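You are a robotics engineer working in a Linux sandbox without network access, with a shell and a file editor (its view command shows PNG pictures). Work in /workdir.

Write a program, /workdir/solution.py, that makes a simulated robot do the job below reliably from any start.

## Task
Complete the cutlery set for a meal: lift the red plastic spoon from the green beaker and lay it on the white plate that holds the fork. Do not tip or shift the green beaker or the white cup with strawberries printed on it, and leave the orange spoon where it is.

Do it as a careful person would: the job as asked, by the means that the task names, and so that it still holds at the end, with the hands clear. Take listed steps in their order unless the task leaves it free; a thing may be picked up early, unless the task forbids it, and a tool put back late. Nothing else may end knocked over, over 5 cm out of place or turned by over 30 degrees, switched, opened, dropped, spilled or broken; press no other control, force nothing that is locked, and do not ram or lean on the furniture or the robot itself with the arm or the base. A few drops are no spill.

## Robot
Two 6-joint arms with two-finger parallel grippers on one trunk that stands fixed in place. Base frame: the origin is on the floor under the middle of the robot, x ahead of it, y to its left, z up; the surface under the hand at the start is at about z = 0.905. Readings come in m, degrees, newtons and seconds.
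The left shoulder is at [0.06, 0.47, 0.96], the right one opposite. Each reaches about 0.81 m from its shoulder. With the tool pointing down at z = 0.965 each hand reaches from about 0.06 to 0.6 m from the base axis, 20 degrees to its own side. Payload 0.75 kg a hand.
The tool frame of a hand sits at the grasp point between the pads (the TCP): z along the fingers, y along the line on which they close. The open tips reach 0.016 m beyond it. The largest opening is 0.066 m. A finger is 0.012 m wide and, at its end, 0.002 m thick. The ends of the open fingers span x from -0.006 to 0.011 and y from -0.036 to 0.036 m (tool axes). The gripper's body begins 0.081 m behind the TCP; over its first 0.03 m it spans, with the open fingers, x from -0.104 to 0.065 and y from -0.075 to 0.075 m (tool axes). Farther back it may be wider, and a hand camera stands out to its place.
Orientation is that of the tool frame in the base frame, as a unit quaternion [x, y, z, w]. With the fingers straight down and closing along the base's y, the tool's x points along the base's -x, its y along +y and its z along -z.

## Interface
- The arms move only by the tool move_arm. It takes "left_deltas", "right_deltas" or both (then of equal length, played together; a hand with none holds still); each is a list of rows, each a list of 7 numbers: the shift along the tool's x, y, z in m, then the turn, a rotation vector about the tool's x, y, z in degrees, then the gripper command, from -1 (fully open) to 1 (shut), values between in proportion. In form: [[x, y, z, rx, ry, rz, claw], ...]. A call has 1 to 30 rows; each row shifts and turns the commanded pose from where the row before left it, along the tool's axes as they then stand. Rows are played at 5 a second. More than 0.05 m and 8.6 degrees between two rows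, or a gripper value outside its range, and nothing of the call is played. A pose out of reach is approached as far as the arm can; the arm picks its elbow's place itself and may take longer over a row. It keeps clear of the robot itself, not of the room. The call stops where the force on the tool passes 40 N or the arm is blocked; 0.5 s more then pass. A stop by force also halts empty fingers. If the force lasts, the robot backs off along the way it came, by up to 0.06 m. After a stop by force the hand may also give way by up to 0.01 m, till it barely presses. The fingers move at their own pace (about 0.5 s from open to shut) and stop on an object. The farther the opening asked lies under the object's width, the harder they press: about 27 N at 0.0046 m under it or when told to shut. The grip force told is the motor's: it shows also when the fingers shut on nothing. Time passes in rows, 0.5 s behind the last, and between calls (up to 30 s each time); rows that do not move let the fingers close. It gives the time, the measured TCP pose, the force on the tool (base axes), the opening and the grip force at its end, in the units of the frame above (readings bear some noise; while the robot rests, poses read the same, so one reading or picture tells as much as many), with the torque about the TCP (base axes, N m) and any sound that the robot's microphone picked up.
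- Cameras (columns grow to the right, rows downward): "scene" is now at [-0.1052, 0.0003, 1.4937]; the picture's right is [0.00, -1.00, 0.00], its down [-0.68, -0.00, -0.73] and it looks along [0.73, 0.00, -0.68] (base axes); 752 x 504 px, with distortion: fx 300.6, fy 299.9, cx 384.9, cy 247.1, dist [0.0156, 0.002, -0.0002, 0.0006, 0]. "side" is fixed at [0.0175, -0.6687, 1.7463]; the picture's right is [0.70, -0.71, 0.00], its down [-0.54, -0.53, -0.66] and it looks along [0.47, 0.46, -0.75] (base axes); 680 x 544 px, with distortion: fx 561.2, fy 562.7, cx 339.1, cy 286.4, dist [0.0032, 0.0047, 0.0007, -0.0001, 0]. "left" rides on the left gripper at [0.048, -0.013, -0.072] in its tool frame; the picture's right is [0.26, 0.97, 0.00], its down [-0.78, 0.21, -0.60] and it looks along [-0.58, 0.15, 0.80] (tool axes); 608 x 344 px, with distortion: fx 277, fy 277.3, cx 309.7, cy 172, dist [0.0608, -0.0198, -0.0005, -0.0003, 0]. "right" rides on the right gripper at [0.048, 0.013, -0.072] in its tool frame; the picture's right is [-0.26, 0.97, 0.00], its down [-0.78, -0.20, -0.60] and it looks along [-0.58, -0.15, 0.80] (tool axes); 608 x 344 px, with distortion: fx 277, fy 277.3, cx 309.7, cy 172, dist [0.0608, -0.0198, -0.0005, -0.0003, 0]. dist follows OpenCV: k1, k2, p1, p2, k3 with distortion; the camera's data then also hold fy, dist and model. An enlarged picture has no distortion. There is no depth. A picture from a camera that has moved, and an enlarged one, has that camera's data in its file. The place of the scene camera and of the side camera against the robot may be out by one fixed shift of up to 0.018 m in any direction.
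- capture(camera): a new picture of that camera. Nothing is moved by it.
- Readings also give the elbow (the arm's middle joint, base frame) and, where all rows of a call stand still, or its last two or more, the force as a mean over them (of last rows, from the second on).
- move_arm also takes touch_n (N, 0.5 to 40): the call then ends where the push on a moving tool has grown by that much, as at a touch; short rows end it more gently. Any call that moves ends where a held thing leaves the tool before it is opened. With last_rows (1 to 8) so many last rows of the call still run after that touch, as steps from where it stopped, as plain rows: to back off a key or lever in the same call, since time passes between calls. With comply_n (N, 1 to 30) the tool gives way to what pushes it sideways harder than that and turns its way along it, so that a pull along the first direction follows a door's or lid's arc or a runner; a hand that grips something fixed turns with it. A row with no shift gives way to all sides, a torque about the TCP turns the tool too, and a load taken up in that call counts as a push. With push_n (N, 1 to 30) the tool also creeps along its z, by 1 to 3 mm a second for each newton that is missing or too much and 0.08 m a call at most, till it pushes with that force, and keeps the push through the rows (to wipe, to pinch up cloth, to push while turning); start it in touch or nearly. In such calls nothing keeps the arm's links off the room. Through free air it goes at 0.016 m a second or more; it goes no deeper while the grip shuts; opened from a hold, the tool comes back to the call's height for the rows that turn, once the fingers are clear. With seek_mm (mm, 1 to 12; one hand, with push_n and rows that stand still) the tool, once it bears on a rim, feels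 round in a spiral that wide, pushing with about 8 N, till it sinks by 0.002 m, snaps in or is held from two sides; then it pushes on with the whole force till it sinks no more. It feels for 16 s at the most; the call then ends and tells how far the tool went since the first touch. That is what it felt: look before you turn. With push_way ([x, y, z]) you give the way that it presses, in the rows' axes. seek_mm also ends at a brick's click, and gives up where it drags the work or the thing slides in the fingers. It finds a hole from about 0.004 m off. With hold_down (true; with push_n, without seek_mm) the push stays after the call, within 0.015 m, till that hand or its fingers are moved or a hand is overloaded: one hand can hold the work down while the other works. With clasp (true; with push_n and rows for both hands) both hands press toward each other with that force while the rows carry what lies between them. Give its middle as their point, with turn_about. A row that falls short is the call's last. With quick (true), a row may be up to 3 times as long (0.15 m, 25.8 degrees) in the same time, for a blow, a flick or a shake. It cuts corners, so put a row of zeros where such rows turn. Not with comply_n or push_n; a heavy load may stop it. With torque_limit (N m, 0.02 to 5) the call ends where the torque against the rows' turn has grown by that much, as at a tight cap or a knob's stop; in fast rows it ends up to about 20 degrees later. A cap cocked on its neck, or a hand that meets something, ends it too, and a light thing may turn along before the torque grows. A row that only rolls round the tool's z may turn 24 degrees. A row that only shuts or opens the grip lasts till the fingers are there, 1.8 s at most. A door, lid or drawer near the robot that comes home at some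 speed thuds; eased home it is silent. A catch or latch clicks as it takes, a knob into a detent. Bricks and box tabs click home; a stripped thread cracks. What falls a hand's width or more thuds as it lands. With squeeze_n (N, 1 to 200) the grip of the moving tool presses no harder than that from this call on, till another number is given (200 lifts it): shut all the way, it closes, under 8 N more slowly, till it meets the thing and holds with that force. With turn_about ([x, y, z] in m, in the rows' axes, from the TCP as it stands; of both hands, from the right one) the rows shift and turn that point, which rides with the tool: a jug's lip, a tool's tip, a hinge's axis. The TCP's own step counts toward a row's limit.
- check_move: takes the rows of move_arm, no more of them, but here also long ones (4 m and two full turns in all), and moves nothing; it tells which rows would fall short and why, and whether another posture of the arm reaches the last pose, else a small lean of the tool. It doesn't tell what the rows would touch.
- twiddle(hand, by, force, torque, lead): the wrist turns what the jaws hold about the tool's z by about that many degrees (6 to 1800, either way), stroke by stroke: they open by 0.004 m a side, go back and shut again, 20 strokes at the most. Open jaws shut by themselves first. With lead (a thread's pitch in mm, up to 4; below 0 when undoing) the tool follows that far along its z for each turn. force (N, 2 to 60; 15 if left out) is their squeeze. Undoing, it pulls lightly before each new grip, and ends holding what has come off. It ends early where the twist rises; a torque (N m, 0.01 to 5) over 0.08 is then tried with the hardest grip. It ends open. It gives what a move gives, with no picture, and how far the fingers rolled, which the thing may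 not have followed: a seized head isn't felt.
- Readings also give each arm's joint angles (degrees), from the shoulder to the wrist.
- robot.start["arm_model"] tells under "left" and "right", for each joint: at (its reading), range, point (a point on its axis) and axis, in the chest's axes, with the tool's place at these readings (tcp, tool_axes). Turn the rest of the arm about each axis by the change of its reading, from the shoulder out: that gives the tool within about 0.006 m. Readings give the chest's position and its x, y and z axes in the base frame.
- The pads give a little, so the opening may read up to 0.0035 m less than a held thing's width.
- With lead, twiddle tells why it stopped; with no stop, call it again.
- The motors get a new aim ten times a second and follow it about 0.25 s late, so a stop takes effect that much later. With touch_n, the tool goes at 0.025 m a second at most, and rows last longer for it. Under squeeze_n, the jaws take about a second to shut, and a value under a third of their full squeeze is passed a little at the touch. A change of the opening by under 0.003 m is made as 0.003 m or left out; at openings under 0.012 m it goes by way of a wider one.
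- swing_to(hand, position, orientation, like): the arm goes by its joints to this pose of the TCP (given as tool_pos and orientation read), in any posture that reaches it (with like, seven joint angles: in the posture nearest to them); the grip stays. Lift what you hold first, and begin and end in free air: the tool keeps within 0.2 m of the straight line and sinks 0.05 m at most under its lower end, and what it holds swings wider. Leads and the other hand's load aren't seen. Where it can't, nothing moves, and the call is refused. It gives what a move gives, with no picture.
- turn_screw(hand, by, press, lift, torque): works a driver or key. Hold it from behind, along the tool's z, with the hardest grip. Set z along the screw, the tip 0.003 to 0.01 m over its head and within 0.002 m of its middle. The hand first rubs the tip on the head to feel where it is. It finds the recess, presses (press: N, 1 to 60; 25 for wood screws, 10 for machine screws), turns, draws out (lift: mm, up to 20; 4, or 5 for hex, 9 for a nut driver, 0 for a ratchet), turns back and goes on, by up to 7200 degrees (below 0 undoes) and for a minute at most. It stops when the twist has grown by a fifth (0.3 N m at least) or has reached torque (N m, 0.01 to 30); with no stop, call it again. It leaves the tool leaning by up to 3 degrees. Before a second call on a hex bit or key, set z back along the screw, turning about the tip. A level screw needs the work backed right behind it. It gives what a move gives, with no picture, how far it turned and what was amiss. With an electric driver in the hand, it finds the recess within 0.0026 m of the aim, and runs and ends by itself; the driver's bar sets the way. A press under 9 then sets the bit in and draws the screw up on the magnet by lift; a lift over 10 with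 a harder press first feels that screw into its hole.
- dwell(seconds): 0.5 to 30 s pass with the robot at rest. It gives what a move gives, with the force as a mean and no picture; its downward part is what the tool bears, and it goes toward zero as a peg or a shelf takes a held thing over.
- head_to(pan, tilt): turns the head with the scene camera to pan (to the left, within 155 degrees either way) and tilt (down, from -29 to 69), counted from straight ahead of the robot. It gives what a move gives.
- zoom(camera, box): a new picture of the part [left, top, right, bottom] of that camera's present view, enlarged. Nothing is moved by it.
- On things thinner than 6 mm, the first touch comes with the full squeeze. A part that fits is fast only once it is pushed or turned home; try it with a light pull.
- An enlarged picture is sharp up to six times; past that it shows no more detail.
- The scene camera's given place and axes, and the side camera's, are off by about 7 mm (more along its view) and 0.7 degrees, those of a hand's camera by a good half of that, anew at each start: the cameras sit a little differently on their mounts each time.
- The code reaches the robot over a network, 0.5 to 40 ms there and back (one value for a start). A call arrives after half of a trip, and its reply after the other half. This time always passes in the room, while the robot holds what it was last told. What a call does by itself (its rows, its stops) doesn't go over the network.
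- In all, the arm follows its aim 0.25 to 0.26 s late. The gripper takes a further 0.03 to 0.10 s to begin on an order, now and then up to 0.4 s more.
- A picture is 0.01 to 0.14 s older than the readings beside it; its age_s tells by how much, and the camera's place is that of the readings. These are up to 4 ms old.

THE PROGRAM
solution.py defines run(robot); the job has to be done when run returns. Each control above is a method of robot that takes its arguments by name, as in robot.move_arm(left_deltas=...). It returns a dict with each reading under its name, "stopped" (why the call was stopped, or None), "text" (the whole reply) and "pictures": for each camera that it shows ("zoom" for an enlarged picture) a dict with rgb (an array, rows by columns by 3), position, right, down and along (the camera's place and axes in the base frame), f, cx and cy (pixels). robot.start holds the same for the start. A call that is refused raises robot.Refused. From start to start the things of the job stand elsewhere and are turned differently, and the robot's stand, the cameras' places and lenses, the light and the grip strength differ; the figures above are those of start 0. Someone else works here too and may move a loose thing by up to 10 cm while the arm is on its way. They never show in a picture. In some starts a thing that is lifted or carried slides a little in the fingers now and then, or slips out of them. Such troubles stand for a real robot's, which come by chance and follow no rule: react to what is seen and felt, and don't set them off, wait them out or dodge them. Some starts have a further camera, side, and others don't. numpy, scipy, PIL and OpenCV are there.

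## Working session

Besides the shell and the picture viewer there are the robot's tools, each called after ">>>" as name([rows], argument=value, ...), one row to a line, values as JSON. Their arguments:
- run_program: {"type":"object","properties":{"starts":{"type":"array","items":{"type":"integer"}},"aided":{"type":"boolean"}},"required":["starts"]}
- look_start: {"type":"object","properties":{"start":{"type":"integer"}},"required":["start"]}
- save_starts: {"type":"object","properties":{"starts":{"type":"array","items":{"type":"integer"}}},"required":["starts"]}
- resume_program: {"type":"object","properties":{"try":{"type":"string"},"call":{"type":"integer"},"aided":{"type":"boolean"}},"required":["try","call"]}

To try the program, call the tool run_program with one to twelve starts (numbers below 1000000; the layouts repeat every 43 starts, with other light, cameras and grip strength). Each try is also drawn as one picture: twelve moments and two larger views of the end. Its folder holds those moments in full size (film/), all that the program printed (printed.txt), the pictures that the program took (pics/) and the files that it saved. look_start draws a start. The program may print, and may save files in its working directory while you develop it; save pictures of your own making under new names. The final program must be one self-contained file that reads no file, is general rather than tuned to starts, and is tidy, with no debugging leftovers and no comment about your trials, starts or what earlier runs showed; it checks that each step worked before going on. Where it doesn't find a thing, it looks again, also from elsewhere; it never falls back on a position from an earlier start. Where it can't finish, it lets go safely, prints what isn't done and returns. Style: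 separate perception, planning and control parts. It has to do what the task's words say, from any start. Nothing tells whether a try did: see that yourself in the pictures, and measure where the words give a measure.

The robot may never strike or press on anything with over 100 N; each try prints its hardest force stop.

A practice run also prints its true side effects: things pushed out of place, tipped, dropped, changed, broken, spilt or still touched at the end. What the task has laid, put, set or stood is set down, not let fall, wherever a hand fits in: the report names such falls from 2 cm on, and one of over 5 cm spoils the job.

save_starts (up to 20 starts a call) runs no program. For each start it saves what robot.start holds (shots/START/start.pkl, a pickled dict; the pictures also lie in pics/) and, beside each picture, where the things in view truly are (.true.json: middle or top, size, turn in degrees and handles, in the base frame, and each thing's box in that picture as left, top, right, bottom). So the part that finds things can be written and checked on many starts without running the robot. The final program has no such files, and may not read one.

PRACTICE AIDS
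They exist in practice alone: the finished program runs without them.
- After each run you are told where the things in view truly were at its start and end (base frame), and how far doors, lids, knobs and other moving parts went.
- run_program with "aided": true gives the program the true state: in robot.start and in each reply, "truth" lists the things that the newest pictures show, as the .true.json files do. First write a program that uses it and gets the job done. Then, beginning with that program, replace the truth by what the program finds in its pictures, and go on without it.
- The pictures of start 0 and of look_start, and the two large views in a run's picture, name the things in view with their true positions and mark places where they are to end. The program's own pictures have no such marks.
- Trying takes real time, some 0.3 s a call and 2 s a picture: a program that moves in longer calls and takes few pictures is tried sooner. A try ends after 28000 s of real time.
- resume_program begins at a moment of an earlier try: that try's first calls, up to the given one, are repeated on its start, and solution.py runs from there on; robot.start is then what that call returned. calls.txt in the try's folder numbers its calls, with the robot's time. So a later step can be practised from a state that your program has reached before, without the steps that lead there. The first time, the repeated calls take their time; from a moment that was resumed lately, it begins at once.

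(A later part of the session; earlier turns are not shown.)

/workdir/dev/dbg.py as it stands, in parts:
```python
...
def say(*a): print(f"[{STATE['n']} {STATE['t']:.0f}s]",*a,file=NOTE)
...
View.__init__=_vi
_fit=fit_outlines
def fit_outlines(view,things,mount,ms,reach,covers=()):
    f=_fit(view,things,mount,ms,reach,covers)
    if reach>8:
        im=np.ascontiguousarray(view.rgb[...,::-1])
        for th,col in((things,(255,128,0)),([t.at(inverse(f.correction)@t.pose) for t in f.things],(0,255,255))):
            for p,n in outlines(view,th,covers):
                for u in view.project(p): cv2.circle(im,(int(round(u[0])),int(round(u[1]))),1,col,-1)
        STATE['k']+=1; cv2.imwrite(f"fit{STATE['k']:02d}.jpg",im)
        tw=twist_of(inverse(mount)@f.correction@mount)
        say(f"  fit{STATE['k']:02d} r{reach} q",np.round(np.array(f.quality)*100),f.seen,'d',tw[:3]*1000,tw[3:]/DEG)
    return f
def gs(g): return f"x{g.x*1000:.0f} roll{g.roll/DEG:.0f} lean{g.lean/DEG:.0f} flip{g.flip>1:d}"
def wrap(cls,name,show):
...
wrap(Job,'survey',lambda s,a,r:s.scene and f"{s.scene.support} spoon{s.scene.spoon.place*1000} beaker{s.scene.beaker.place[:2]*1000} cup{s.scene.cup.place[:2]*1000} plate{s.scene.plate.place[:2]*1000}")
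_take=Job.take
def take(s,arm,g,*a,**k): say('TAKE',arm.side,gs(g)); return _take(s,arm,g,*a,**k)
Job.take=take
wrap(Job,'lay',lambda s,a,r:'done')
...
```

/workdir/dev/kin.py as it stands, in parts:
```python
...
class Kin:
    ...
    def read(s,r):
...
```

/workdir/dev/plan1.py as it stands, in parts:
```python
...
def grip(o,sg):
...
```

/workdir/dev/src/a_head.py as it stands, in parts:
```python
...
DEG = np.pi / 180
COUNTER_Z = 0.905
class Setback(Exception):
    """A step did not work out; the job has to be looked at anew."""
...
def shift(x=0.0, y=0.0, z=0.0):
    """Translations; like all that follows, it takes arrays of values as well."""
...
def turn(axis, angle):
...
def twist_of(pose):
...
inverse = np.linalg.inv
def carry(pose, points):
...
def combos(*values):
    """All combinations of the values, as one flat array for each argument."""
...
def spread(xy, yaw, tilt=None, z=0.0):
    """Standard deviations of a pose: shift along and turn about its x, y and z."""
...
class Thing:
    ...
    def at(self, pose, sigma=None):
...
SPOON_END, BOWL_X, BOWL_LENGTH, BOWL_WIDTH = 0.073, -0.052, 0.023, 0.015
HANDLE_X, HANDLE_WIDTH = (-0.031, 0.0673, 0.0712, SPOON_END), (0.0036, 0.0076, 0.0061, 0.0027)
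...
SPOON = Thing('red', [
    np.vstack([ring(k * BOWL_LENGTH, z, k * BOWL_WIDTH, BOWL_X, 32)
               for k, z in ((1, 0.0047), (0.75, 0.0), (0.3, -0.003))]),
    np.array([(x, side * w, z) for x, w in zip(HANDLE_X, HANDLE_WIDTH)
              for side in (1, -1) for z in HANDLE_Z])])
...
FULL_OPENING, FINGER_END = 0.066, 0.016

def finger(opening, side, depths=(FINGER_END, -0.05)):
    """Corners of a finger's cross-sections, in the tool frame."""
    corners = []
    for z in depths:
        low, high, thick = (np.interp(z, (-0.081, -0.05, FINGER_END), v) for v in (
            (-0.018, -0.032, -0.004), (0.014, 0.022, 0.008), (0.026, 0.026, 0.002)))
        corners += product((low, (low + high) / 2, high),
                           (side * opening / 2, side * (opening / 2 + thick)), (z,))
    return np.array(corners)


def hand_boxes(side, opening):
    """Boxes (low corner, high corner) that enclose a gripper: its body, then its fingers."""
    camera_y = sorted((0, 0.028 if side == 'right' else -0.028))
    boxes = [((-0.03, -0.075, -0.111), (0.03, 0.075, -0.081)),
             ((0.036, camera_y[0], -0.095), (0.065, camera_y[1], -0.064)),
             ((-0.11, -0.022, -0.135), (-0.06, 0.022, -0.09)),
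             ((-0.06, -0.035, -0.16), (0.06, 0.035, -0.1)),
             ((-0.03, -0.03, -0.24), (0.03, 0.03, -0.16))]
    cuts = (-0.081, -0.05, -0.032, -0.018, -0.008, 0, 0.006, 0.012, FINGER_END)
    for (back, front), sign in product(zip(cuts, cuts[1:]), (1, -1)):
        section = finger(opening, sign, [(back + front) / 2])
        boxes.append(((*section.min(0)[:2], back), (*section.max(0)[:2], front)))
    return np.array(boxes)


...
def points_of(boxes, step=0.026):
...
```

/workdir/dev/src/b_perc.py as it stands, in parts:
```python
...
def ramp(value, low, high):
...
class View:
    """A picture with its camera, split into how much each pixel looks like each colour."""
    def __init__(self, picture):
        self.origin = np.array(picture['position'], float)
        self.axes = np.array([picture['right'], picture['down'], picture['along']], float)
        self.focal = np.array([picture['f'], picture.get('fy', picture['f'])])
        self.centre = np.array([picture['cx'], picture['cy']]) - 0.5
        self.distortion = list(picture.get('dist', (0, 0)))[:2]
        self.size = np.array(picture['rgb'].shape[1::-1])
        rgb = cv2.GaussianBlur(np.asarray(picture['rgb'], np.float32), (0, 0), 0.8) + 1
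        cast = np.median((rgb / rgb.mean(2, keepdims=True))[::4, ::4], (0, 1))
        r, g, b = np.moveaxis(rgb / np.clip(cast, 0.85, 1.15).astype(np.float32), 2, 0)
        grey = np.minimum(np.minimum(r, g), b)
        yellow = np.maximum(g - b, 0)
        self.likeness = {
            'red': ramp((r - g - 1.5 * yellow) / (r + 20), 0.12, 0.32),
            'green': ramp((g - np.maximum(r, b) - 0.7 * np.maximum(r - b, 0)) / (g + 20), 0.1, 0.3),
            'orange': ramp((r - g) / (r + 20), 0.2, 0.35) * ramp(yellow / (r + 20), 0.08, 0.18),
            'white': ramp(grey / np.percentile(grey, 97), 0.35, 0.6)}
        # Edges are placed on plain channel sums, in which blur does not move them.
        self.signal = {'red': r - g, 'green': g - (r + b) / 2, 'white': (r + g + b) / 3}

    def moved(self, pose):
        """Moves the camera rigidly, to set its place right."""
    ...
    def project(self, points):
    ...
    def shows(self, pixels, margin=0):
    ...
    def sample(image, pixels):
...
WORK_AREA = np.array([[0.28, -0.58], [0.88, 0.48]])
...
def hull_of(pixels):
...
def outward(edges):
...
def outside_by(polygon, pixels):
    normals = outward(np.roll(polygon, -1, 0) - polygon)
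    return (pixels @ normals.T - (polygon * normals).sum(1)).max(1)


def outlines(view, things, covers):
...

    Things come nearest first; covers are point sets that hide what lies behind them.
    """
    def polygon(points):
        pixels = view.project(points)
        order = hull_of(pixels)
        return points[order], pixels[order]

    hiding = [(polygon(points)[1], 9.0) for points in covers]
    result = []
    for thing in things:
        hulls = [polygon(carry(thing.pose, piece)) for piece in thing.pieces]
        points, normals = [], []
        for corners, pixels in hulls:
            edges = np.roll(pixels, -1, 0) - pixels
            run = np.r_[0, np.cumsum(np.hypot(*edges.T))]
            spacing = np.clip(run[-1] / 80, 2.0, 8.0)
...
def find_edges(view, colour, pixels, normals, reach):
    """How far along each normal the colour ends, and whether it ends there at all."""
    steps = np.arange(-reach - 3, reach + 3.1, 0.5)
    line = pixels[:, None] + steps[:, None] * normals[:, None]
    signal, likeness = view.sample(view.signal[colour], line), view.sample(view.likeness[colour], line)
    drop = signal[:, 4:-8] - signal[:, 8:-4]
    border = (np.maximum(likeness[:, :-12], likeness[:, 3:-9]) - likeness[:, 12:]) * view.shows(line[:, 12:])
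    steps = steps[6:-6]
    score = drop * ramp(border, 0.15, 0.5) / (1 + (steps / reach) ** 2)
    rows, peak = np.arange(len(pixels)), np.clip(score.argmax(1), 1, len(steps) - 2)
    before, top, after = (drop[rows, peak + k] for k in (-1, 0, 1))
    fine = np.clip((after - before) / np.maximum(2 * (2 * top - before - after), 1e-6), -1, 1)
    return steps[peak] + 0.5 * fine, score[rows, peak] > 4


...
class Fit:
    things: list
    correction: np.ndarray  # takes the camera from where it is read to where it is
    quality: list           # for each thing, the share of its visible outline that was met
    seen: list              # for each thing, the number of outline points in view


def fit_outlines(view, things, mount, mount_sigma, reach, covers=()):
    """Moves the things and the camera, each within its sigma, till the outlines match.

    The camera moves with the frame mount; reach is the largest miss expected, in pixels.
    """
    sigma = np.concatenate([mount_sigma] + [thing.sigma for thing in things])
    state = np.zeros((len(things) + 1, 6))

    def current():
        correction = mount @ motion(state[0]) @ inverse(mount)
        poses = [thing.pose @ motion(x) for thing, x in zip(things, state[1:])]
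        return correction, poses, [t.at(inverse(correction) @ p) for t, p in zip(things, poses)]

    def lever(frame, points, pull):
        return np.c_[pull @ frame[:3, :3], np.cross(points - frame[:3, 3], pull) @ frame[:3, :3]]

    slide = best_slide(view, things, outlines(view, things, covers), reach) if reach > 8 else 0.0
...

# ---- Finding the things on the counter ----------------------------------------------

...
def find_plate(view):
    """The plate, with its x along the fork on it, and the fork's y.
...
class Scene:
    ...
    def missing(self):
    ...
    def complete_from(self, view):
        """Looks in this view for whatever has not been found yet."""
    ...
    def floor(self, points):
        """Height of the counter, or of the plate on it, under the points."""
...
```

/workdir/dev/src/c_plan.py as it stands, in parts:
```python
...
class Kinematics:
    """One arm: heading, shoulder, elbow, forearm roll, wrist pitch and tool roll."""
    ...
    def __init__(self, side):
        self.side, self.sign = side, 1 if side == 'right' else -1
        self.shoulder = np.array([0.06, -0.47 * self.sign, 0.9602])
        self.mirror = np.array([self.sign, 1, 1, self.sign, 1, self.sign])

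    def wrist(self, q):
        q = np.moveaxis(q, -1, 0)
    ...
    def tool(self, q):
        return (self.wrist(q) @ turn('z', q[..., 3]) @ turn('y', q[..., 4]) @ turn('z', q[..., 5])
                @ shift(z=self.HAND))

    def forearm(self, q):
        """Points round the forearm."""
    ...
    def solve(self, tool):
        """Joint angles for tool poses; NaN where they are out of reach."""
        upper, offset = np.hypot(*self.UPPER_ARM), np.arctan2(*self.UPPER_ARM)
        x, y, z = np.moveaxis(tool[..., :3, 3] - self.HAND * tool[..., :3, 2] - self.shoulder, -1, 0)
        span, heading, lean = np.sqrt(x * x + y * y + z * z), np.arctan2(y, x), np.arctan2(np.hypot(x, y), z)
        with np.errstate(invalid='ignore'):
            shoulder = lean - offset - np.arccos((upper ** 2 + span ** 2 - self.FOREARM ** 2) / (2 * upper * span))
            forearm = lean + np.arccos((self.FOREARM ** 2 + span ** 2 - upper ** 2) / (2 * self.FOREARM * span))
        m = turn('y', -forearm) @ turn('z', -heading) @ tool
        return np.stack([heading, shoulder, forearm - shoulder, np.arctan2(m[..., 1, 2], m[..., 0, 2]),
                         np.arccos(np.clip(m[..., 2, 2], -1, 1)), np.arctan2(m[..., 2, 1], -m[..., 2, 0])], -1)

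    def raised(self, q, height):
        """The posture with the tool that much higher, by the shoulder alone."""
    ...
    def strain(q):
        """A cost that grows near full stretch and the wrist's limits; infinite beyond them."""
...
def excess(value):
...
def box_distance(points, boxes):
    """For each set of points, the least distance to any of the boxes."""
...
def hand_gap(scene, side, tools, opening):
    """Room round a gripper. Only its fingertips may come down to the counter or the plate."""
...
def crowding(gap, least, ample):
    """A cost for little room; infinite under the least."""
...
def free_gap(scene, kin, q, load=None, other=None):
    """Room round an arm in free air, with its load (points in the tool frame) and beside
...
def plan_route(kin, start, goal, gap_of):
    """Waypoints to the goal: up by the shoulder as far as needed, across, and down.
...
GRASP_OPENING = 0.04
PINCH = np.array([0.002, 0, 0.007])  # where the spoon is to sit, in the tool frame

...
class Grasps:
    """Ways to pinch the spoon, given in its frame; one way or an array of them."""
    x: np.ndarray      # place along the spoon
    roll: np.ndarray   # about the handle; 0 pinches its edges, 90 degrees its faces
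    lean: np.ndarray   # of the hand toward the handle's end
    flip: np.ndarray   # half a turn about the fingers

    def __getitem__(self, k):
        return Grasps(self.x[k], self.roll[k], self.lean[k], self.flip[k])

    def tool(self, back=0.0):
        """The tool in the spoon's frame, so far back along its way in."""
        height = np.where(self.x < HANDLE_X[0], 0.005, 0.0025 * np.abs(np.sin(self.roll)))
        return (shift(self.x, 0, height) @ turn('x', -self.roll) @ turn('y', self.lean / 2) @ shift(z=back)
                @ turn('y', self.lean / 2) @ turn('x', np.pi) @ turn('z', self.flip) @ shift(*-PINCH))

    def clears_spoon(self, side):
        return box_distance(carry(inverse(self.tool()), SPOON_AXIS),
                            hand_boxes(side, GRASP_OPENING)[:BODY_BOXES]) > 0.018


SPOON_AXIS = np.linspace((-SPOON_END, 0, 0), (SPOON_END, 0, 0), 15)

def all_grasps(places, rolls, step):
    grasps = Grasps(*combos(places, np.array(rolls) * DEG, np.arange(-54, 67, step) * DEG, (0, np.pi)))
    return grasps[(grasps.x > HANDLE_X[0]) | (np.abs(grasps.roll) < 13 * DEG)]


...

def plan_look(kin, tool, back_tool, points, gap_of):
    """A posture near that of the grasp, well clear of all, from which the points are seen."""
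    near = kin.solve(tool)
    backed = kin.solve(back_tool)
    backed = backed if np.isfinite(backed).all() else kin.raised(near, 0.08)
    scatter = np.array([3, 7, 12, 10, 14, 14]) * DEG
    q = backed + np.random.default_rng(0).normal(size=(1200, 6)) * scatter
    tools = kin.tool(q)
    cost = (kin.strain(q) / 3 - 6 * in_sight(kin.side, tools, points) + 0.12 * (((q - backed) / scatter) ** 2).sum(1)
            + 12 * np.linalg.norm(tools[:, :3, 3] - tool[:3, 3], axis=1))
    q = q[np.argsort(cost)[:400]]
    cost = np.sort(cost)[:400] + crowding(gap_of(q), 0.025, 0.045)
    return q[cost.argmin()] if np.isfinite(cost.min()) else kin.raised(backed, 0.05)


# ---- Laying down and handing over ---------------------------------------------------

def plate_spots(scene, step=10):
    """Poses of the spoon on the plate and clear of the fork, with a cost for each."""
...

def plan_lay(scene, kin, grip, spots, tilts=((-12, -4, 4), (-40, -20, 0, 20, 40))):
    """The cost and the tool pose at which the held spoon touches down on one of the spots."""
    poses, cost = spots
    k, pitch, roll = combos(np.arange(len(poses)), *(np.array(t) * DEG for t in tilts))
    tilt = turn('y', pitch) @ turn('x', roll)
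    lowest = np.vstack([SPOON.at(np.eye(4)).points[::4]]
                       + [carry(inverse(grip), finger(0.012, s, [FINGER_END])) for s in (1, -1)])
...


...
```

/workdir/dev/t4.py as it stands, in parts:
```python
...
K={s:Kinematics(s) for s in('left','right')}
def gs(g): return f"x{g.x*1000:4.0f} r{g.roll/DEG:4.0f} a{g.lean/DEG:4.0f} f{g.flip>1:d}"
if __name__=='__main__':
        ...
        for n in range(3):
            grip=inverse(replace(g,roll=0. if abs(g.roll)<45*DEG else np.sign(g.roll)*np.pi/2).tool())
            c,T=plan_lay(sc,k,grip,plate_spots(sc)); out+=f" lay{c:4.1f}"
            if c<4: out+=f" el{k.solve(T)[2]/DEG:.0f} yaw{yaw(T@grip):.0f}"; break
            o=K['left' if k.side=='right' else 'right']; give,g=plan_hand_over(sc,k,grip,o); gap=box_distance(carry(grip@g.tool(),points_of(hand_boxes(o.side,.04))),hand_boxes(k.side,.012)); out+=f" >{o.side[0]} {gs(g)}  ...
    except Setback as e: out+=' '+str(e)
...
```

```bash
cd /workdir/dev/src; python3 - <<'EOF'
def sub(s,a,b,n=1):
    assert s.count(a)>=1,a
    return s.replace(a,b)
p='a_head.py'; s=open(p).read()
s=sub(s,'''def finger(opening, side, depths=(FINGER_END, -0.05)):''','''def finger(opening, side, depths):''')
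s=sub(s,'''(np.interp(z, (-0.081, -0.05, FINGER_END), v) for v in (
            (-0.018, -0.032, -0.004), (0.014, 0.022, 0.008), (0.026, 0.026, 0.002)))''','''(np.interp(z, (-0.081, -0.05, -0.02, FINGER_END), v) for v in (
            (-0.018, -0.028, -0.012, -0.002), (0.014, 0.022, 0.015, 0.009), (0.028, 0.028, 0.02, 0.001)))''')
s=sub(s,'''def hand_boxes(''','''def finger_pieces(opening):
    return [finger(opening, side, depths) for side in (1, -1)
            for depths in ((FINGER_END, -0.02), (-0.02, -0.06))]


def finger_edge(opening, side):
    """The line round a fingertip that the hand camera sees."""
    return (np.array([[0.015, 0.02, -0.02], [0.0089, 0.0002, FINGER_END], [-0.0014, 0.0001, FINGER_END],
                      [-0.0139, 0.0034, -0.02]]) + (0, opening / 2, 0)) * (1, side, 1)


def hand_boxes(''')
open(p,'w').write(s)

p='b_perc.py'; s=open(p).read()
s=sub(s,'''        cast = np.median((rgb / rgb.mean(2, keepdims=True))[::4, ::4], (0, 1))
        r, g, b = np.moveaxis(rgb / np.clip(cast, 0.85, 1.15).astype(np.float32), 2, 0)
''','''        tints = (rgb / rgb.mean(2, keepdims=True))[::4, ::4].reshape(-1, 3)
        cast = np.median(np.vstack([tints[np.ptp(tints, axis=1) < 0.25], np.ones((1, 3), np.float32)]), 0)
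        r, g, b = np.moveaxis(rgb / cast, 2, 0)
''')
s=sub(s,"(r + 20), 0.12, 0.32)","(r + 20), 0.07, 0.27)")
s=sub(s,"hiding = [(polygon(points)[1], 9.0)","hiding = [(polygon(points)[1], 4.0)")
s=sub(s,'''    score = drop * ramp(border, 0.15, 0.5) / (1 + (steps / reach) ** 2)
''','''    crest = (drop > 4) & (drop >= np.roll(drop, 1, 1)) & (drop >= np.roll(drop, -1, 1))
    score = crest * np.sqrt(np.abs(drop)) * ramp(border, 0.1, 0.4) / (1 + (steps / reach) ** 2)
''')
s=sub(s,"score[rows, peak] > 4","score[rows, peak] > 1")
s=sub(s,'''    seen: list              # for each thing, the number of outline points in view
''','''    seen: list              # for each thing, the number of outline points in view

    @property
    def match(self):
        return np.dot(self.quality, self.seen) / max(sum(self.seen), 20)
''')
s=sub(s,"reach, covers=()):\n    \"\"\"Moves","reach, covers=(), start=0.0):\n    \"\"\"Moves")
s=sub(s,"    state = np.zeros((len(things) + 1, 6))\n","    state = np.zeros((len(things) + 1, 6))\n    state[0] = start\n")
s=sub(s,'''# ---- Finding the things on the counter''','''def search_outlines(view, things, mount, mount_sigma, reach, covers):
    """Fits from several starts, each turned about the first thing, till one matches well."""
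    centre = carry(inverse(mount), [things[0].place])[0]
    turns = np.random.default_rng(0).normal(size=(10, 3)) * mount_sigma[3:]
    best = None
    for rotation in np.vstack([np.zeros(3), turns]):
        fit = fit_outlines(view, things, mount, mount_sigma, reach, covers,
                           np.r_[np.cross(centre, rotation), rotation])
        best = fit if best is None or fit.match > best.match else best
        if best.match > 0.88:
            break
    return best


class CameraMount:
    """Learns how far a hand camera sits off its given place, from the fingertips it shows."""
    ACROSS, ALONG = np.arange(-0.009, 0.0091, 0.0006), np.arange(-0.014, 0.0141, 0.002)

    def __init__(self):
        self.shifts = np.stack(combos(self.ACROSS, self.ACROSS, self.ALONG), -1)  # camera axes
        self.score = -0.003 * ((self.shifts / (0.003, 0.003, 0.005)) ** 2).sum(1)

    def learn(self, view, tool, opening):
        shade = np.log(view.signal['white'] + 25)
        points, normals = [], []
        for side in (1, -1):
            corners = carry(tool, finger_edge(opening, side))
            across = outward(np.diff(view.project(corners), axis=0))
            for k, share in enumerate((np.linspace(0.3, 0.93, 12), np.linspace(0.2, 0.8, 6),
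                                       np.linspace(0.07, 0.7, 12))):
                points += list(corners[k] + share[:, None] * (corners[k + 1] - corners[k]))
                normals += [1.5 * across[k]] * len(share)
        pixels = view.project(np.array(points) - (self.shifts @ view.axes)[:, None])
        step = np.abs(view.sample(shade, pixels + normals) - view.sample(shade, pixels - normals))
        self.score += np.tanh(step / 0.6).mean(1)

    def set_right(self, view):
        weight = np.exp((self.score - self.score.max()) / (0.02 * self.score.max()))
        return view.moved(shift(*(weight @ self.shifts / weight.sum() @ view.axes)))


# ---- Finding the things on the counter''')
open(p,'w').write(s)

p='c_plan.py'; s=open(p).read()
s=sub(s,'''        self.mirror = np.array([self.sign, 1, 1, self.sign, 1, self.sign])
''','''        self.mirror = np.array([self.sign, 1, 1, self.sign, 1, self.sign])
        self.correction = np.eye(4)  # from the tool pose that is read to where the tool is seen to be
''')
s=sub(s,'''        return (self.wrist(q) @ turn('z', q[..., 3]) @ turn('y', q[..., 4]) @ turn('z', q[..., 5])
                @ shift(z=self.HAND))''','''        return (self.correction @ self.wrist(q) @ turn('z', q[..., 3]) @ turn('y', q[..., 4])
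                @ turn('z', q[..., 5]) @ shift(z=self.HAND))''')
s=sub(s,'''        upper, offset = np.hypot''','''        tool = inverse(self.correction) @ tool
        upper, offset = np.hypot''')
s=sub(s,"PINCH = np.array([0.002, 0, 0.007])","PINCH = np.array([0.003, 0, 0.007])")
s=sub(s,'''    flip: np.ndarray   # half a turn about the fingers
''','''    flip: np.ndarray   # half a turn about the fingers
    skew: np.ndarray   # of the jaws against the spoon's length
''')
s=sub(s,"self.flip[k])","self.flip[k], self.skew[k])")
s=sub(s,'''        return (shift(self.x, 0, height) @ turn('x', -self.roll) @ turn('y', self.lean / 2) @ shift(z=back)
                @ turn('y', self.lean / 2) @ turn('x', np.pi) @ turn('z', self.flip) @ shift(*-PINCH))
''','''        lean = turn('y', self.lean / 2)
        return (shift(self.x, 0, height) @ turn('z', self.skew) @ turn('x', -self.roll) @ lean @ shift(z=back)
                @ lean @ turn('x', np.pi) @ turn('z', self.flip) @ shift(*-PINCH))

    def squared(self):
        """The grasp as it ends up once the pads have turned the spoon flat against them."""
        return replace(self, roll=np.round(self.roll / (np.pi / 2)) * np.pi / 2, skew=0 * self.skew)
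''')
a=s.index("def all_grasps"); b=s.index("def plan_look")
s=s[:a]+'''def all_grasps(places, rolls, skews=(0,), step=6):
    return Grasps(*combos(places, np.array(rolls) * DEG, np.arange(-54, 67, step) * DEG, (0, np.pi),
                          np.array(skews) * DEG))


def pick_options(scene, kin, table):
    """The cost of each grasp in the table for this arm."""
    tools = scene.spoon.pose @ table.tool()
    roll, lean = np.abs(table.roll) / DEG, table.lean / DEG
    cost = (kin.strain(kin.solve(tools)) + np.interp(roll, (0, 20, 45, 70, 90), (0, 0.3, 2.2, 1.3, 1.2))
            + (lean / 70) ** 2 + (table.skew / DEG / 18) ** 2
            + 1.5 * (table.x < HANDLE_X[0]) + 0.3 * (table.x > 0.052))
    if kin.side == 'right':
        # The farther the hand leans off the spoon's free part, the more room the other has.
        openness = np.abs(lean + 600 * (table.x - 0.03)) + 25 * (roll > 45)
        cost += 1.2 + np.minimum((excess(52 - openness) / 18) ** 2, 1.5)
    else:
        cost += 1.2 * (roll > 45)
    chosen = np.argsort(cost)[:1500]
    chosen = chosen[np.isfinite(cost[chosen]) & table[chosen].clears_spoon(kin.side)]
    gap = np.full(len(cost), -1.0)
    gap[chosen] = np.min([hand_gap(scene, kin.side, scene.spoon.pose @ table[chosen].tool(back), GRASP_OPENING)
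                          for back in (0, 0.03)], 0)
    return cost + crowding(gap, 0.0025, 0.018)


def plan_pick(scene, kins, tried=(), near=None):
    """The arm and the grasp with which to take the spoon from where it is.

    It shuns tool poses that were tried in vain and, if asked to, keeps near one.
    """
    if scene.support in ('rim', 'beaker'):
        tables = [all_grasps((-0.012, 0.012, 0.02, 0.03, 0.04, 0.05, 0.058), range(-90, 91, 6)),
                  all_grasps((-0.046, -0.04), (-6, 0, 6), range(-24, 25, 6), 3)]
    else:
        tables = [all_grasps((BOWL_X, -0.01, 0.01, 0.03, 0.05), (0,))]
    options = []
    for kin, table in product(kins, tables):
        def angle_to(tool):
            turned = (inverse(tool) @ scene.spoon.pose @ table.tool())[:, :3, :3]
            return np.arccos(np.clip((np.trace(turned, axis1=1, axis2=2) - 1) / 2, -1, 1)) / DEG

        if near is not None:
            table = table[angle_to(near) < 25]
        cost = pick_options(scene, kin, table) + sum(1.2 * (angle_to(tool) < 30) for tool in tried)
        if np.isfinite(cost).any():
            options.append((cost.min(), kin, table[cost.argmin()]))
    if not options:
        raise Setback('no hand can reach the red spoon safely')
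    return min(options, key=lambda option: option[0])[1:]


def in_sight(side, tools, points, opening):
    """The share of the points that the hand camera sees from each tool pose."""
    def picture(p):
        p = (p * (1, 1 if side == 'right' else -1, 1) - HAND_CAMERA) @ HAND_CAMERA_AXES.T
        return p[..., :2] / np.maximum(p[..., 2:], 0.01)

    seen = picture(carry(inverse(tools), points))
    share = ramp(1.05 - np.abs(seen[..., 0]), 0, 0.4) * ramp(0.6 - np.abs(seen[..., 1]), 0, 0.2)
    for piece in map(picture, finger_pieces(opening)):
        share *= ramp(outside_by(piece[hull_of(piece)], seen), -0.04, 0.12)
    return share.mean(-1)


HAND_CAMERA = np.array([0.048, 0.013, -0.072])  # of the right hand; the left is its mirror image
HAND_CAMERA_AXES = np.array([[-0.26, 0.97, 0], [-0.78, -0.2, -0.6], [-0.58, -0.15, 0.8]])


def plan_look(kin, things, grasp, gap_of, seed):
    """A posture near that of the grasp, well clear of all, from which the things are seen."""
    spoon = things[0].pose
    backed = kin.solve(spoon @ grasp.tool(0.08))
    if not np.isfinite(backed).all():
        backed = kin.raised(kin.solve(spoon @ grasp.tool()), 0.08)
    scatter = np.array([3, 7, 14, 12, 16, 14]) * DEG
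    q = backed + np.random.default_rng(seed).normal(size=(3000, 6)) * scatter
    tools = kin.tool(q)
    sights = np.vstack([carry(spoon, SPOON_AXIS)] + [thing.points[::12] for thing in things[1:]])
    camera = carry(inverse(spoon) @ tools, [HAND_CAMERA * (1, kin.sign, 1)])[:, 0]
    distance = np.linalg.norm(camera, axis=1)
    cost = (kin.strain(q) / 3 + 0.1 * (((q - backed) / scatter) ** 2).sum(1) + 12 * distance
            - 7 * in_sight(kin.side, tools, sights, FULL_OPENING)
            - 3 * np.minimum(np.abs(camera[:, 2]) / distance, 0.6))
    chosen = np.argsort(cost)[:500]
    cost = cost[chosen] + crowding(gap_of(q[chosen]), 0.028, 0.05)
    return q[chosen[cost.argmin()]] if np.isfinite(cost.min()) else kin.raised(backed, 0.05)


'''+s[s.index("# ---- Laying down and handing"):]
a=s.index("def plan_lay"); 
s=s[:a]+'''def plan_lay(scene, kin, grip, spots, thorough=True):
    """The cost and the tool pose at which the held spoon touches down on one of the spots."""
    poses, cost = spots
    pitches, rolls = ((-12, -4, 4), range(-60, 61, 15)) if thorough else ((-4,), (-52, 0, 52))
    k, pitch, roll = combos(np.arange(len(poses)), np.array(pitches) * DEG, np.array(rolls) * DEG)
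    tilt = turn('y', pitch) @ turn('x', roll)
    lowest = np.vstack([np.vstack(SPOON.pieces)[::4]]
                       + [carry(inverse(grip), finger(0.012, side, [FINGER_END])) for side in (1, -1)])
    height = -carry(tilt, lowest)[..., 2].min(-1)
    tools = shift(z=scene.floor(poses[k, :3, 3]) - COUNTER_Z + height) @ poses[k] @ tilt @ inverse(grip)
    cost = (cost[k] + kin.strain(kin.solve(tools)) + crowding(0.022 - height, 0, 0.01)
            + (roll / DEG / 42) ** 2 + ((pitch / DEG + 4) / 14) ** 2)
    jaws = np.abs(tools[:, 2, 1])  # the sine of the jaws' slope
    cost += 2 * jaws ** 2 + np.where(jaws > 0.72, np.inf, 0)
    chosen = np.argsort(cost)[:600 if thorough else 40]
    cost = cost[chosen] + crowding(hand_gap(scene, kin.side, tools[chosen], 0.03), 0.005, 0.02)
    return (cost.min(), tools[chosen[cost.argmin()]]) if len(cost) else (np.inf, None)


def taking_grasps(giver, grip, taker):
    """Grasps by which the taker keeps clear of the giver's hand, each with a cost."""
    for rolls, count in (((-20, -10, 0, 10, 20), 50), ((-100, -90, -80, 80, 90, 100), 30)):
        table = all_grasps(np.arange(-0.012, 0.061, 0.008), rolls, step=9)
        table = table[table.clears_spoon(taker.side) & (np.abs(table.lean) < 48 * DEG)]
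        points = points_of(hand_boxes(taker.side, GRASP_OPENING))
        gap = np.min([box_distance(carry(grip @ table.tool(back), points), hand_boxes(giver.side, 0.012))
                      for back in (0, 0.035)], 0)
        cost = (crowding(gap, 0.008, 0.03) + ((table.roll - table.squared().roll) / DEG / 22) ** 2
                + (table.lean / DEG / 60) ** 2 - in_sight(taker.side, table.tool(0.03), SPOON_AXIS, GRASP_OPENING))
        yield from ((table[k], cost[k]) for k in np.argsort(cost)[:count] if np.isfinite(cost[k]))


def plan_hand_over(scene, giver, grip, taker, seed):
    """The giver's posture and the taker's grasp for passing the spoon above the counter."""
    x, y, z, yaw, pitch, roll = np.random.default_rng(seed).uniform(
        (-0.08, -0.2, 0.1, -np.pi, -0.7, -1.2), (0.0, 0.02, 0.22, np.pi, 0.7, 1.2), (8000, 6)).T
    poses = shift(x, y, z) @ shift(*scene.plate.place) @ turn('z', yaw) @ turn('y', pitch) @ turn('x', roll)
    giving = giver.solve(poses @ inverse(grip))
    base = giver.strain(giving) + 2 * z + 0.5 * (pitch ** 2 + roll ** 2 / 2)
    usable = np.argsort(base)[:900]
    usable = usable[np.isfinite(base[usable])]
    room = free_gap(scene, giver, giving[usable], carry(grip, SPOON_AXIS))
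    poses, giving, base = poses[usable], giving[usable], base[usable] + crowding(room, 0.035, 0.06)
    spots, options = plate_spots(scene, 20), []
    for grasp, cost in taking_grasps(giver, grip, taker):
        taking = taker.solve(poses @ grasp.tool())
        total = (base + cost + taker.strain(taking) + taker.strain(taker.solve(poses @ grasp.tool(0.05))) / 2
                 + min(plan_lay(scene, taker, inverse(grasp.squared().tool()), spots, False)[0], 8))
        options += [(total[j], giving[j], taking[j], grasp) for j in np.argsort(total)[:12] if np.isfinite(total[j])]
    for _, give, take, grasp in sorted(options, key=lambda option: option[0]):
        forearms = np.linalg.norm(giver.forearm(give)[:, None] - taker.forearm(take), axis=-1).min()
        if forearms > 0.1 and free_gap(scene, taker, take) > 0.035:
            return give, grasp
    return None


'''
open(p,'w').write(s)
p='b_perc.py'; s=open(p).read()
s=sub(s,"(polygon * normals).sum(1)).max(1)","(polygon * normals).sum(1)).max(-1)")
open(p,'w').write(s)
EOF
cat > d_ctl.py <<'EOF'
# ======================================================================================
# Control
# ======================================================================================

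class Arm:
    """Drives one soft arm by joint targets and keeps track of what it holds."""
    # How far the aim has to lead a joint whose angle is to grow, or to shrink.
    LEAD_GROWING = np.array([0.05, -0.5, 0.0, 0.0, 0.1, 0.0]) * DEG
    LEAD_SHRINKING = np.array([-0.05, -2.2, -0.6, 0.0, -0.1, 0.0]) * DEG

    def __init__(self, robot, side):
        self.robot, self.side, self.kin = robot, side, Kinematics(side)
        self.note(robot.start)
        self.aim, self.opening_aim = self.joints, FULL_OPENING
        self.grip = None  # the held spoon's pose in the tool frame
        self.rest = self.kin.solve(shift(0.27, self.kin.shoulder[1], 1.14) @ turn('y', np.pi))
        self.mount = CameraMount()
        self.mount.learn(View(robot.start['pictures'][side]), self.reading, self.opening)

    def note(self, reply):
        self.joints = np.delete(reply[f'{self.side}_joint angles'], 2) * self.kin.mirror * DEG
        self.opening = reply[f'{self.side}_opening']
        self.reading = shift(*reply[f'{self.side}_tool_pos'])
        self.reading[:3, :3] = Rotation.from_quat(reply[f'{self.side}_orientation']).as_matrix()

    @property
    def tool(self):
        return self.kin.correction @ self.reading

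    @property
    def load(self):
        return None if self.grip is None else carry(self.grip, SPOON_AXIS)

    def solve(self, tool):
        q = self.kin.solve(tool)
        if not np.isfinite(q).all():
            raise Setback(f'the {self.side} hand cannot reach there')
        return q

    # ---- Moving ---------------------------------------------------------------------

    def swing(self, q):
        """Sets the robot's own aim outright, so that it agrees with the one kept here."""
        tool = inverse(self.kin.correction) @ self.kin.tool(q)
        self.note(self.robot.swing_to(hand=self.side, position=tool[:3, 3].tolist(),
                                      orientation=Rotation.from_matrix(tool[:3, :3]).as_quat().tolist(),
                                      like=np.insert(q * self.kin.mirror / DEG, 2, 0).tolist()))
        self.aim = q

    def play(self, twists):
        claw = 1 - 2 * self.opening_aim / FULL_OPENING
        rows = [[*map(float, t[:3]), *map(float, t[3:] / DEG), claw] for t in twists]
        reply = self.robot.move_arm(**{f'{self.side}_deltas': rows})
        self.note(reply)
        return reply['stopped']

    def steps_along(self, path):
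        tools = self.kin.tool(np.array(path))
        return np.array([twist_of(step) for step in inverse(tools[:-1]) @ tools[1:]])

    def follow(self, aims, stride):
        """Leads the aim through these postures; tells whether it got through unstopped."""
        path = [self.aim]
        for q in aims:
            steps = 8 * self.steps_along(np.linspace(path[-1], q, 9))
            count = max(np.linalg.norm(steps[:, :3], axis=1).max() / stride,
                        np.linalg.norm(steps[:, 3:], axis=1).max() / (8 * DEG))
            path += list(np.linspace(path[-1], q, int(count) + 2)[1:])
        for k in range(0, len(path) - 1, 30):
            stopped = self.play(self.steps_along(path[k:k + 31]))
            self.aim = path[k:k + 31][-1]
            if stopped:
                print(f'The {self.side} arm was stopped: {stopped}')
                self.recover()
                return False
        return True

    def recover(self):
        self.aim = self.joints
        try:
            self.swing(self.joints + (self.LEAD_GROWING + self.LEAD_SHRINKING) / 2)
        except self.robot.Refused:
            pass
        if self.grip is not None:
            self.check_grip()

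    def move(self, waypoints, stride=0.03):
        """Takes the joints through the waypoints, each time taking up their slack first."""
        aims, here, lead = [], self.joints, self.aim - self.joints
        for q in waypoints:
            lead = np.where(q > here + 0.06 * DEG, np.maximum(lead, self.LEAD_GROWING),
                            np.where(q < here - 0.06 * DEG, np.minimum(lead, self.LEAD_SHRINKING), lead))
            if np.abs(q - here).max() > 0.06 * DEG:
                aims += [here + lead, q + lead]
            here = q
        return self.follow(aims, stride)

    def settle(self, q, within, stride=0.012):
        """Goes a short way to the posture and corrects what the joints fall short."""
        for _ in range(5):
            miss = twist_of(inverse(self.kin.tool(q)) @ self.kin.tool(self.joints))
            if np.linalg.norm(miss[:3]) < within and np.linalg.norm(miss[3:]) < 1.2 * DEG:
                return
            self.move([q], stride)

    def travel(self, goal, gap_of):
        for _ in range(5):
            if self.move(plan_route(self.kin, self.joints, goal, gap_of)):
                return
        raise Setback(f'the {self.side} arm does not get through')

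    def rise(self, height):
        goal = self.kin.raised(self.joints, height)
        for _ in range(4):
            if self.move([goal], 0.015):
                return

    def touch_down(self, expected):
        """Lowers the hand by the shoulder till it stops following; tells whether it did."""
        def lag():
            return self.tool[2, 3] - self.kin.tool(self.aim)[2, 3]

        lowest = self.tool[2, 3] - expected - 0.025
        self.move([self.kin.raised(self.joints, -0.004)], 0.006)
        free_lag = lag()
        for _ in range(30):
            self.follow([self.kin.raised(self.aim, -0.004)], 0.006)
            if lag() - free_lag > 0.005:
                self.follow([self.kin.raised(self.aim, lag() - free_lag + 0.004)], 0.012)
                return True
            if self.tool[2, 3] < lowest:
                break
        return False

    # ---- The gripper and its camera -------------------------------------------------

    def open_to(self, opening):
        self.opening_aim = opening
        self.play(np.zeros((3, 6)))

    def shut(self):
        """Closes the fingers slowly, so that a light thing is not flicked away."""
        for self.opening_aim in (0.02, 0.0):
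            self.play(np.zeros((3, 6)))

    def view(self):
        view = View(self.robot.capture(camera=self.side)['pictures'][self.side])
        if self.opening_aim >= GRASP_OPENING:
            self.mount.learn(view, self.reading, self.opening)
        return self.mount.set_right(view).moved(self.kin.correction)

    def covers(self):
        return [carry(self.tool, piece) for piece in finger_pieces(self.opening)]

    def locate_by(self, things, doubt, least_match, covers=()):
        """Corrects the hand's pose, which may be off by doubt, by its view of the things."""
        sigma = spread(doubt, 280 * doubt, 280 * doubt, doubt)
        fit = search_outlines(self.view(), things, self.tool, sigma, 6000 * doubt + 9,
                              self.covers() + list(covers))
        jump = np.linalg.norm(carry(fit.correction, [things[0].place])[0] - things[0].place)
        if fit.match < least_match or jump > 4 * doubt:
            return None
        self.kin.correction = fit.correction @ self.kin.correction
        return fit

    def check_grip(self, guesses=None):
        """Looks how the spoon sits in the fingers; a Setback if it is not there."""
        view, guesses = self.view(), guesses or [self.grip]
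        loose = np.r_[0.006, 1e-4, 1e-4, 10 * DEG, 1e-3, 1e-3]
        fit = max((search_outlines(view, [SPOON.at(self.tool @ guess, loose)], self.tool @ shift(*PINCH),
                                   np.r_[0.004, 0.001, 0.004, np.array([2, 12, 2]) * DEG], 40, self.covers())
                   for guess in guesses), key=lambda fit: round(fit.match, 1))
        if fit.match > 0.55:
            self.grip = inverse(fit.correction @ self.tool) @ fit.things[0].pose
        elif self.opening > 0.0012:
            self.grip = guesses[0]
        else:
            self.grip = None
            raise Setback(f'the {self.side} hand does not hold the spoon')


class Job:
    """The steps of the task, each checked, and begun anew where it did not work."""

    def __init__(self, robot):
        self.robot = robot
        self.arms = {side: Arm(robot, side) for side in ('left', 'right')}
        self.scene = None
        self.laid = False
        self.setbacks = 0
        self.tried = []  # tool poses at which the spoon could not be picked

    @property
    def holder(self):
        return next((arm for arm in self.arms.values() if arm.grip is not None), None)

    def other(self, arm):
        return self.arms['left' if arm.side == 'right' else 'right']

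    def room_for(self, arm):
        other = self.other(arm)
        further = np.vstack([carry(other.tool, points_of(hand_boxes(other.side, 0.012))),
                             other.kin.forearm(other.joints)]
                            + ([] if other.grip is None else [carry(other.tool, other.load)]))
        return lambda q: free_gap(self.scene, arm.kin, q, arm.load, (other.side, other.tool, further))

    def travel(self, arm, q):
        arm.kin.correction = np.eye(4)
        arm.travel(q, self.room_for(arm))

    def park(self, arm):
        if np.abs(arm.joints - arm.rest).max() > 5 * DEG:
            self.travel(arm, arm.rest)
        if arm.opening_aim < FULL_OPENING:
            arm.open_to(FULL_OPENING)

    # ---- Looking --------------------------------------------------------------------

    def picture_of(self, camera, area):
        """An enlarged view of an area of the counter."""
        whole = View(self.robot.capture(camera=camera)['pictures'][camera])
        corners = whole.project(np.stack(combos(*np.transpose(area), (COUNTER_Z, COUNTER_Z + 0.1)), -1))
        box = np.clip([corners.min(0), corners.max(0)], 0, whole.size).astype(int)
        return View(self.robot.zoom(camera=camera, box=box.ravel().tolist())['pictures']['zoom'])

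    def viewpoints(self):
        """Views of the counter: the usual one first, then from elsewhere."""
        self.robot.head_to(pan=0, tilt=42)
        yield self.picture_of('scene', [[0.4, -0.46], [0.82, 0.42]])
        yield self.picture_of('scene', WORK_AREA)
        if 'side' in self.robot.start['pictures']:
            yield self.picture_of('side', WORK_AREA)
        for arm in self.arms.values():
            above = shift(0.46, -0.12 * arm.kin.sign, 1.24) @ turn('z', 0.3 * arm.kin.sign) @ turn('y', 172 * DEG)
            self.travel(arm, arm.solve(above))
            view = arm.view()
            self.park(arm)
            yield view

    def survey(self):
        for arm in self.arms.values():
            self.park(arm)
        scene = Scene()
        for view in self.viewpoints():
            scene.complete_from(view)
            if not scene.missing():
                self.scene = scene
                return
        raise Setback(f'not found: {", ".join(scene.missing())}')

    # ---- Taking the spoon -----------------------------------------------------------

    def sight(self, arm, things, doubt, least_match, covers):
        """Sets the hand's pose right against the spoon, which is the first of the things."""
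        fit = arm.locate_by(things, doubt, least_match, covers)
        if fit is None:
            raise Setback(f'the {arm.side} hand does not see the spoon where it should be')
        things[0] = fit.things[0].at(fit.things[0].pose, things[0].sigma / 2)

    def look_for(self, arm, grasp, things, covers=()):
        self.travel(arm, plan_look(arm.kin, things, grasp, self.room_for(arm), self.setbacks))
        self.sight(arm, things, 0.015, 0.6, covers)

    def close_on(self, arm, grasp, things, covers=(), on_floor=False):
        """Brings the open fingers round the spoon, by sight, and shuts them."""
        def aim(back):
            return arm.solve(things[0].pose @ grasp.tool(back))

        arm.opening_aim = GRASP_OPENING
        arm.move([aim(0.05)], 0.02)
        arm.settle(aim(0.035), 0.004)
        way_out = arm.joints
        try:
            self.sight(arm, things, 0.006, 0.45, covers)
            arm.settle(aim(0.016), 0.002)
            self.sight(arm, things, 0.003, 0.35, covers)
            if not on_floor:
                arm.settle(aim(0), 0.0012, 0.006)
                self.sight(arm, things, 0.002, 0.3, covers)
                arm.settle(aim(0), 0.002, 0.006)
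            elif not arm.touch_down(0.006):
                raise Setback('no surface was felt beside the spoon')
        except Setback:
            arm.move([way_out], 0.012)
            raise
        arm.shut()

    def pick(self):
        scene = self.scene
        kin, grasp = plan_pick(scene, [arm.kin for arm in self.arms.values()], self.tried)
        arm, by_beaker = self.arms[kin.side], scene.support in ('rim', 'beaker')
        loose = spread(0.003, 2, *((1, 0.001) if scene.support in ('rim', 'counter') else (4, 0.002)))
        things = [scene.spoon.at(scene.spoon.pose, loose)] + [scene.beaker] * by_beaker
        self.tried.append(scene.spoon.pose @ grasp.tool())
        self.look_for(arm, grasp, things)
        scene.spoon = things[0]
        grasp = plan_pick(scene, [kin], near=self.tried[-1])[1]
        self.laid = False
        try:
            self.close_on(arm, grasp, things, on_floor=not by_beaker)
        finally:
            arm.rise(0.12 if scene.support == 'beaker' else 0.08)
        arm.check_grip([inverse(way.tool()) for way in (grasp.squared(), grasp)])
        self.tried = []

    def hand_over(self, giver, posture, grasp):
        taker = self.other(giver)
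        self.travel(giver, posture)
        giver.settle(posture, 0.005)
        giver.check_grip()
        things = [SPOON.at(giver.tool @ giver.grip)]
        self.look_for(taker, grasp, things, giver.covers())
        self.close_on(taker, grasp, things, giver.covers())
        try:
            taker.check_grip([inverse(grasp.tool())])
        except Setback:
            self.withdraw(taker, inverse(grasp.tool()))
            raise
        self.withdraw(giver, giver.grip)
        self.park(giver)
        taker.check_grip([inverse(grasp.squared().tool()), taker.grip])

    @staticmethod
    def withdraw(arm, grip):
        """Opens a hand and backs it off the spoon, which the other hand holds."""
        away = np.array([0, 0, -1.0]) + grip[:3, 0] * grip[2, 0] / 2
        arm.grip = None
        arm.open_to(max(0.034, arm.opening + 0.016))
        arm.move([arm.solve(arm.tool @ shift(*(k * away))) for k in (0.03, 0.07)], 0.015)

    # ---- Laying it down -------------------------------------------------------------

    def follow_plate(self):
        """Looks whether the plate has been moved, and takes its new place if so."""
        place = self.scene.plate.place
        found = find_plate(self.picture_of('scene', [place[:2] - 0.23, place[:2] + 0.23]))
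        if found is None or np.linalg.norm(found[0].place - place) < 0.012:
            return False
        self.scene.plate, self.scene.fork_y = found
        return True

    def lay(self, arm, spots_of):
        def hover():
            cost, tool = plan_lay(self.scene, arm.kin, arm.grip, spots_of(self.scene))
            if not np.isfinite(cost):
                raise Setback('the spoon cannot be laid down as it is held')
            self.travel(arm, arm.kin.raised(arm.solve(tool), 0.1))
            return tool

        tool, before = hover(), arm.load
        arm.check_grip()
        if self.follow_plate() or np.abs(arm.load - before).max() > 0.01:
            tool = hover()
        arm.locate_by([self.scene.plate], 0.015, 0.6, [carry(arm.tool @ arm.grip, p) for p in SPOON.pieces])
        arm.settle(arm.kin.raised(arm.solve(tool), 0.025), 0.005)
        if not arm.touch_down(0.025):
            arm.rise(0.1)
            raise Setback('no surface was felt under the spoon')
        arm.grip = None
        arm.open_to(arm.opening + 0.016)
        arm.rise(0.08)

    # ---- The whole ------------------------------------------------------------------

    def bring_to_plate(self, arm):
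        """One step toward the plate: laying the spoon there, or getting it to the other hand."""
        other = self.other(arm)
        self.park(other)
        arm.kin.correction = np.eye(4)
        if plan_lay(self.scene, arm.kin, arm.grip, plate_spots(self.scene))[0] < 7:
            self.lay(arm, plate_spots)
            self.laid = True
        elif passing := plan_hand_over(self.scene, arm.kin, arm.grip, other.kin, self.setbacks):
            self.hand_over(arm, *passing)
        else:
            self.lay(arm, counter_spots)

    def carry_out(self):
        for arm in self.arms.values():
            arm.swing(arm.rest)
        for _ in range(14):
            try:
                if self.holder:
                    self.bring_to_plate(self.holder)
                    continue
                self.survey()
                if self.laid and self.scene.support == 'plate':
                    print('The red spoon lies on the plate.')
                    return
                self.pick()
            except (Setback, self.robot.Refused) as why:
                print(f'Setback: {why}')
                self.setbacks += 1
                if self.setbacks > 5:
                    break
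        print('Not done: the red spoon is not on the plate.')


def run(robot):
    Job(robot).carry_out()
EOF
cd /workdir; python3 - <<'EOF'
p='dev/dbg.py'; s=open(p).read()
s=s.replace("_fit=fit_outlines\ndef fit_outlines(view,things,mount,ms,reach,covers=()):","_fit=search_outlines\ndef search_outlines(view,things,mount,ms,reach,covers=()):")
s=s.replace("flip{g.flip>1:d}\"","flip{g.flip>1:d} skew{g.skew/DEG:.0f}\"").replace("_take=Job.take","_take=Job.close_on").replace("Job.take=take","Job.close_on=take").replace("r{reach} q","r{reach:.0f} q")
s=s.replace("say('TAKE',arm.side,gs(g));","say('TAKE',arm.side,gs(g),'cam',arm.mount.shifts[arm.mount.score.argmax()]*1000);")
open(p,'w').write(s)
p='dev/t4.py'; s=open(p).read()
s=s.replace("f{g.flip>1:d}\"","f{g.flip>1:d} s{g.skew/DEG:.0f}\"").replace("grip=inverse(replace(g,roll=0. if abs(g.roll)<45*DEG else np.sign(g.roll)*np.pi/2).tool())","grip=inverse(g.squared().tool())").replace("if c<4:","if c<7:").replace("plan_hand_over(sc,k,grip,o)","plan_hand_over(sc,k,grip,o,0)").replace("yaw{yaw(T@grip):.0f}","yaw{yaw(T@grip):.0f} roll{np.degrees(np.arcsin((T@grip)[2,1])):.0f}")
open(p,'w').write(s)
EOF
python3 dev/build.py dbg.py; python3 dev/t1.py | cut -c1-110; python3 dev/t4.py 0 1 3 5 8 11 14 17 18 19 20 21 22 23 24 29 31 33 34 38 41 42
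```

```text
 0 r x  20 r   0 a -36 f1 s0 el 49 gap 13 lay inf >l x  60 r   0 a  36 f1 s0 gap23 lay 0.2 el83 yaw179 roll0 2s
 1 r x  50 r -78 a   6 f0 s0 el 87 gap 17 lay inf >l x  -4 r   0 a -27 f0 s0 gap29 lay 0.2 el53 yaw-1 roll0 2s
 3 l x  30 r  24 a -30 f1 s0 el 53 gap 18 lay 0.1 el72 yaw-1 roll0 1s
 5 r x  40 r -60 a -30 f1 s0 el 51 gap 19 lay inf >l x  60 r   0 a  18 f0 s0 gap8 lay 0.0 el65 yaw179 roll-0 2s
 8 l x  20 r -78 a  -6 f0 s0 el 72 gap 10 lay 3.2 el53 yaw-171 roll-60 1s
11 r x  30 r  78 a -24 f1 s0 el 55 gap 11 lay inf >l x  60 r   0 a  27 f0 s0 gap15 lay 0.0 el60 yaw179 roll-0 2s
14 l x -40 r   0 a -48 f1 s0 el 51 gap  3 lay 1.2 el85 yaw-1 roll-0 0s
17 r x  50 r   0 a  36 f0 s0 el 96 gap 24 lay 4.7 el44 yaw179 roll-44 1s
18 l x  50 r  72 a -30 f0 s0 el 54 gap 17 lay 4.0 el72 yaw9 roll60 1s
19 r x -40 r   0 a -54 f1 s12 el 47 gap  3 lay inf >l x  60 r   0 a  27 f0 s0 gap58 lay 0.0 el60 yaw179 roll-0 2s
20 r x -40 r   0 a -54 f1 s0 el 53 gap  3 lay inf >l x  60 r   0 a  36 f0 s0 gap78 lay 0.5 el50 yaw179 roll15 2s
21 r x  30 r -78 a -12 f0 s0 el 54 gap 15 lay inf >l x -12 r  90 a   0 f1 s0 gap18 lay 3.8 el46 yaw19 roll60 2s
22 l x  30 r -12 a -48 f0 s0 el 45 gap  6 lay inf >r x  60 r -90 a  18 f0 s0 gap19 lay inf >l x -12 r   0 a -18 f1 s0 gap48 lay 0.0 el54 yaw-1 roll0 4s
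23 r x  20 r -78 a  -6 f0 s0 el 50 gap 11 lay inf >l x  60 r  10 a   0 f0 s0 gap10 lay 0.0 el54 yaw179 roll0 2s
24 r x -40 r   0 a -51 f1 s0 el 52 gap  3 lay inf >l x  60 r   0 a  18 f0 s0 gap34 lay 0.0 el65 yaw179 roll-0 2s
29 r x  20 r   0 a -36 f1 s0 el 56 gap 13 lay inf >l x  60 r   0 a  36 f1 s0 gap23 lay 0.2 el94 yaw179 roll0 2s
31 r x -40 r   0 a -48 f1 s0 el 51 gap  3 lay 5.4 el30 yaw29 roll15 0s
33 r x  50 r -72 a  12 f0 s0 el104 gap 26 lay inf >l x -12 r   0 a -18 f1 s0 gap34 lay 0.0 el54 yaw-1 roll0 2s
34 r x  50 r -72 a -36 f0 s0 el 54 gap 13 lay inf >l x -12 r  90 a   0 f1 s0 gap14 lay 2.7 el57 yaw-1 roll60 2s
38 r x  20 r -66 a -18 f1 s0 el 56 gap 10 lay inf >l x  60 r   0 a  18 f1 s0 gap23 lay 0.3 el49 yaw179 roll-0 2s
41 r x  30 r -30 a -36 f1 s0 el 53 gap 14 lay inf >l x  60 r -20 a  36 f1 s0 gap15 lay 0.2 el83 yaw179 roll0 2s
42 r x  20 r -12 a -36 f1 s0 el 55 gap 11 lay inf >l x  60 r   0 a  36 f1 s0 gap23 lay 0.2 el85 yaw179 roll0 3sTraceback (most recent call last):
  File "/workdir/dev/t1.py", line 14, in <module>
    print(i,'bk',e(b,'green beaker'),'sp',e(s,'red'),sup,round(ang(yaw(s.pose)-T['red']['yaw']+90),1),'cup',e(c,'strawberry print pot'),round(ang(yaw(c.pose)-T['strawberry print pot']['yaw']+90)),'pl',e(p,'dinner plate'),round(yaw(p.pose)),round(off,3),np.array([refine(v,x.at(x.pose,spread(.003,1))).quality[0] for x in (s,b,p)])*100,round(DBG[-1],2),round(time.time()-t,1))
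                                                                                                                                                                                                                                                                                                                                                     ^^^
NameError: name 'DBG' is not defined. Did you mean: 'DEG'?
```

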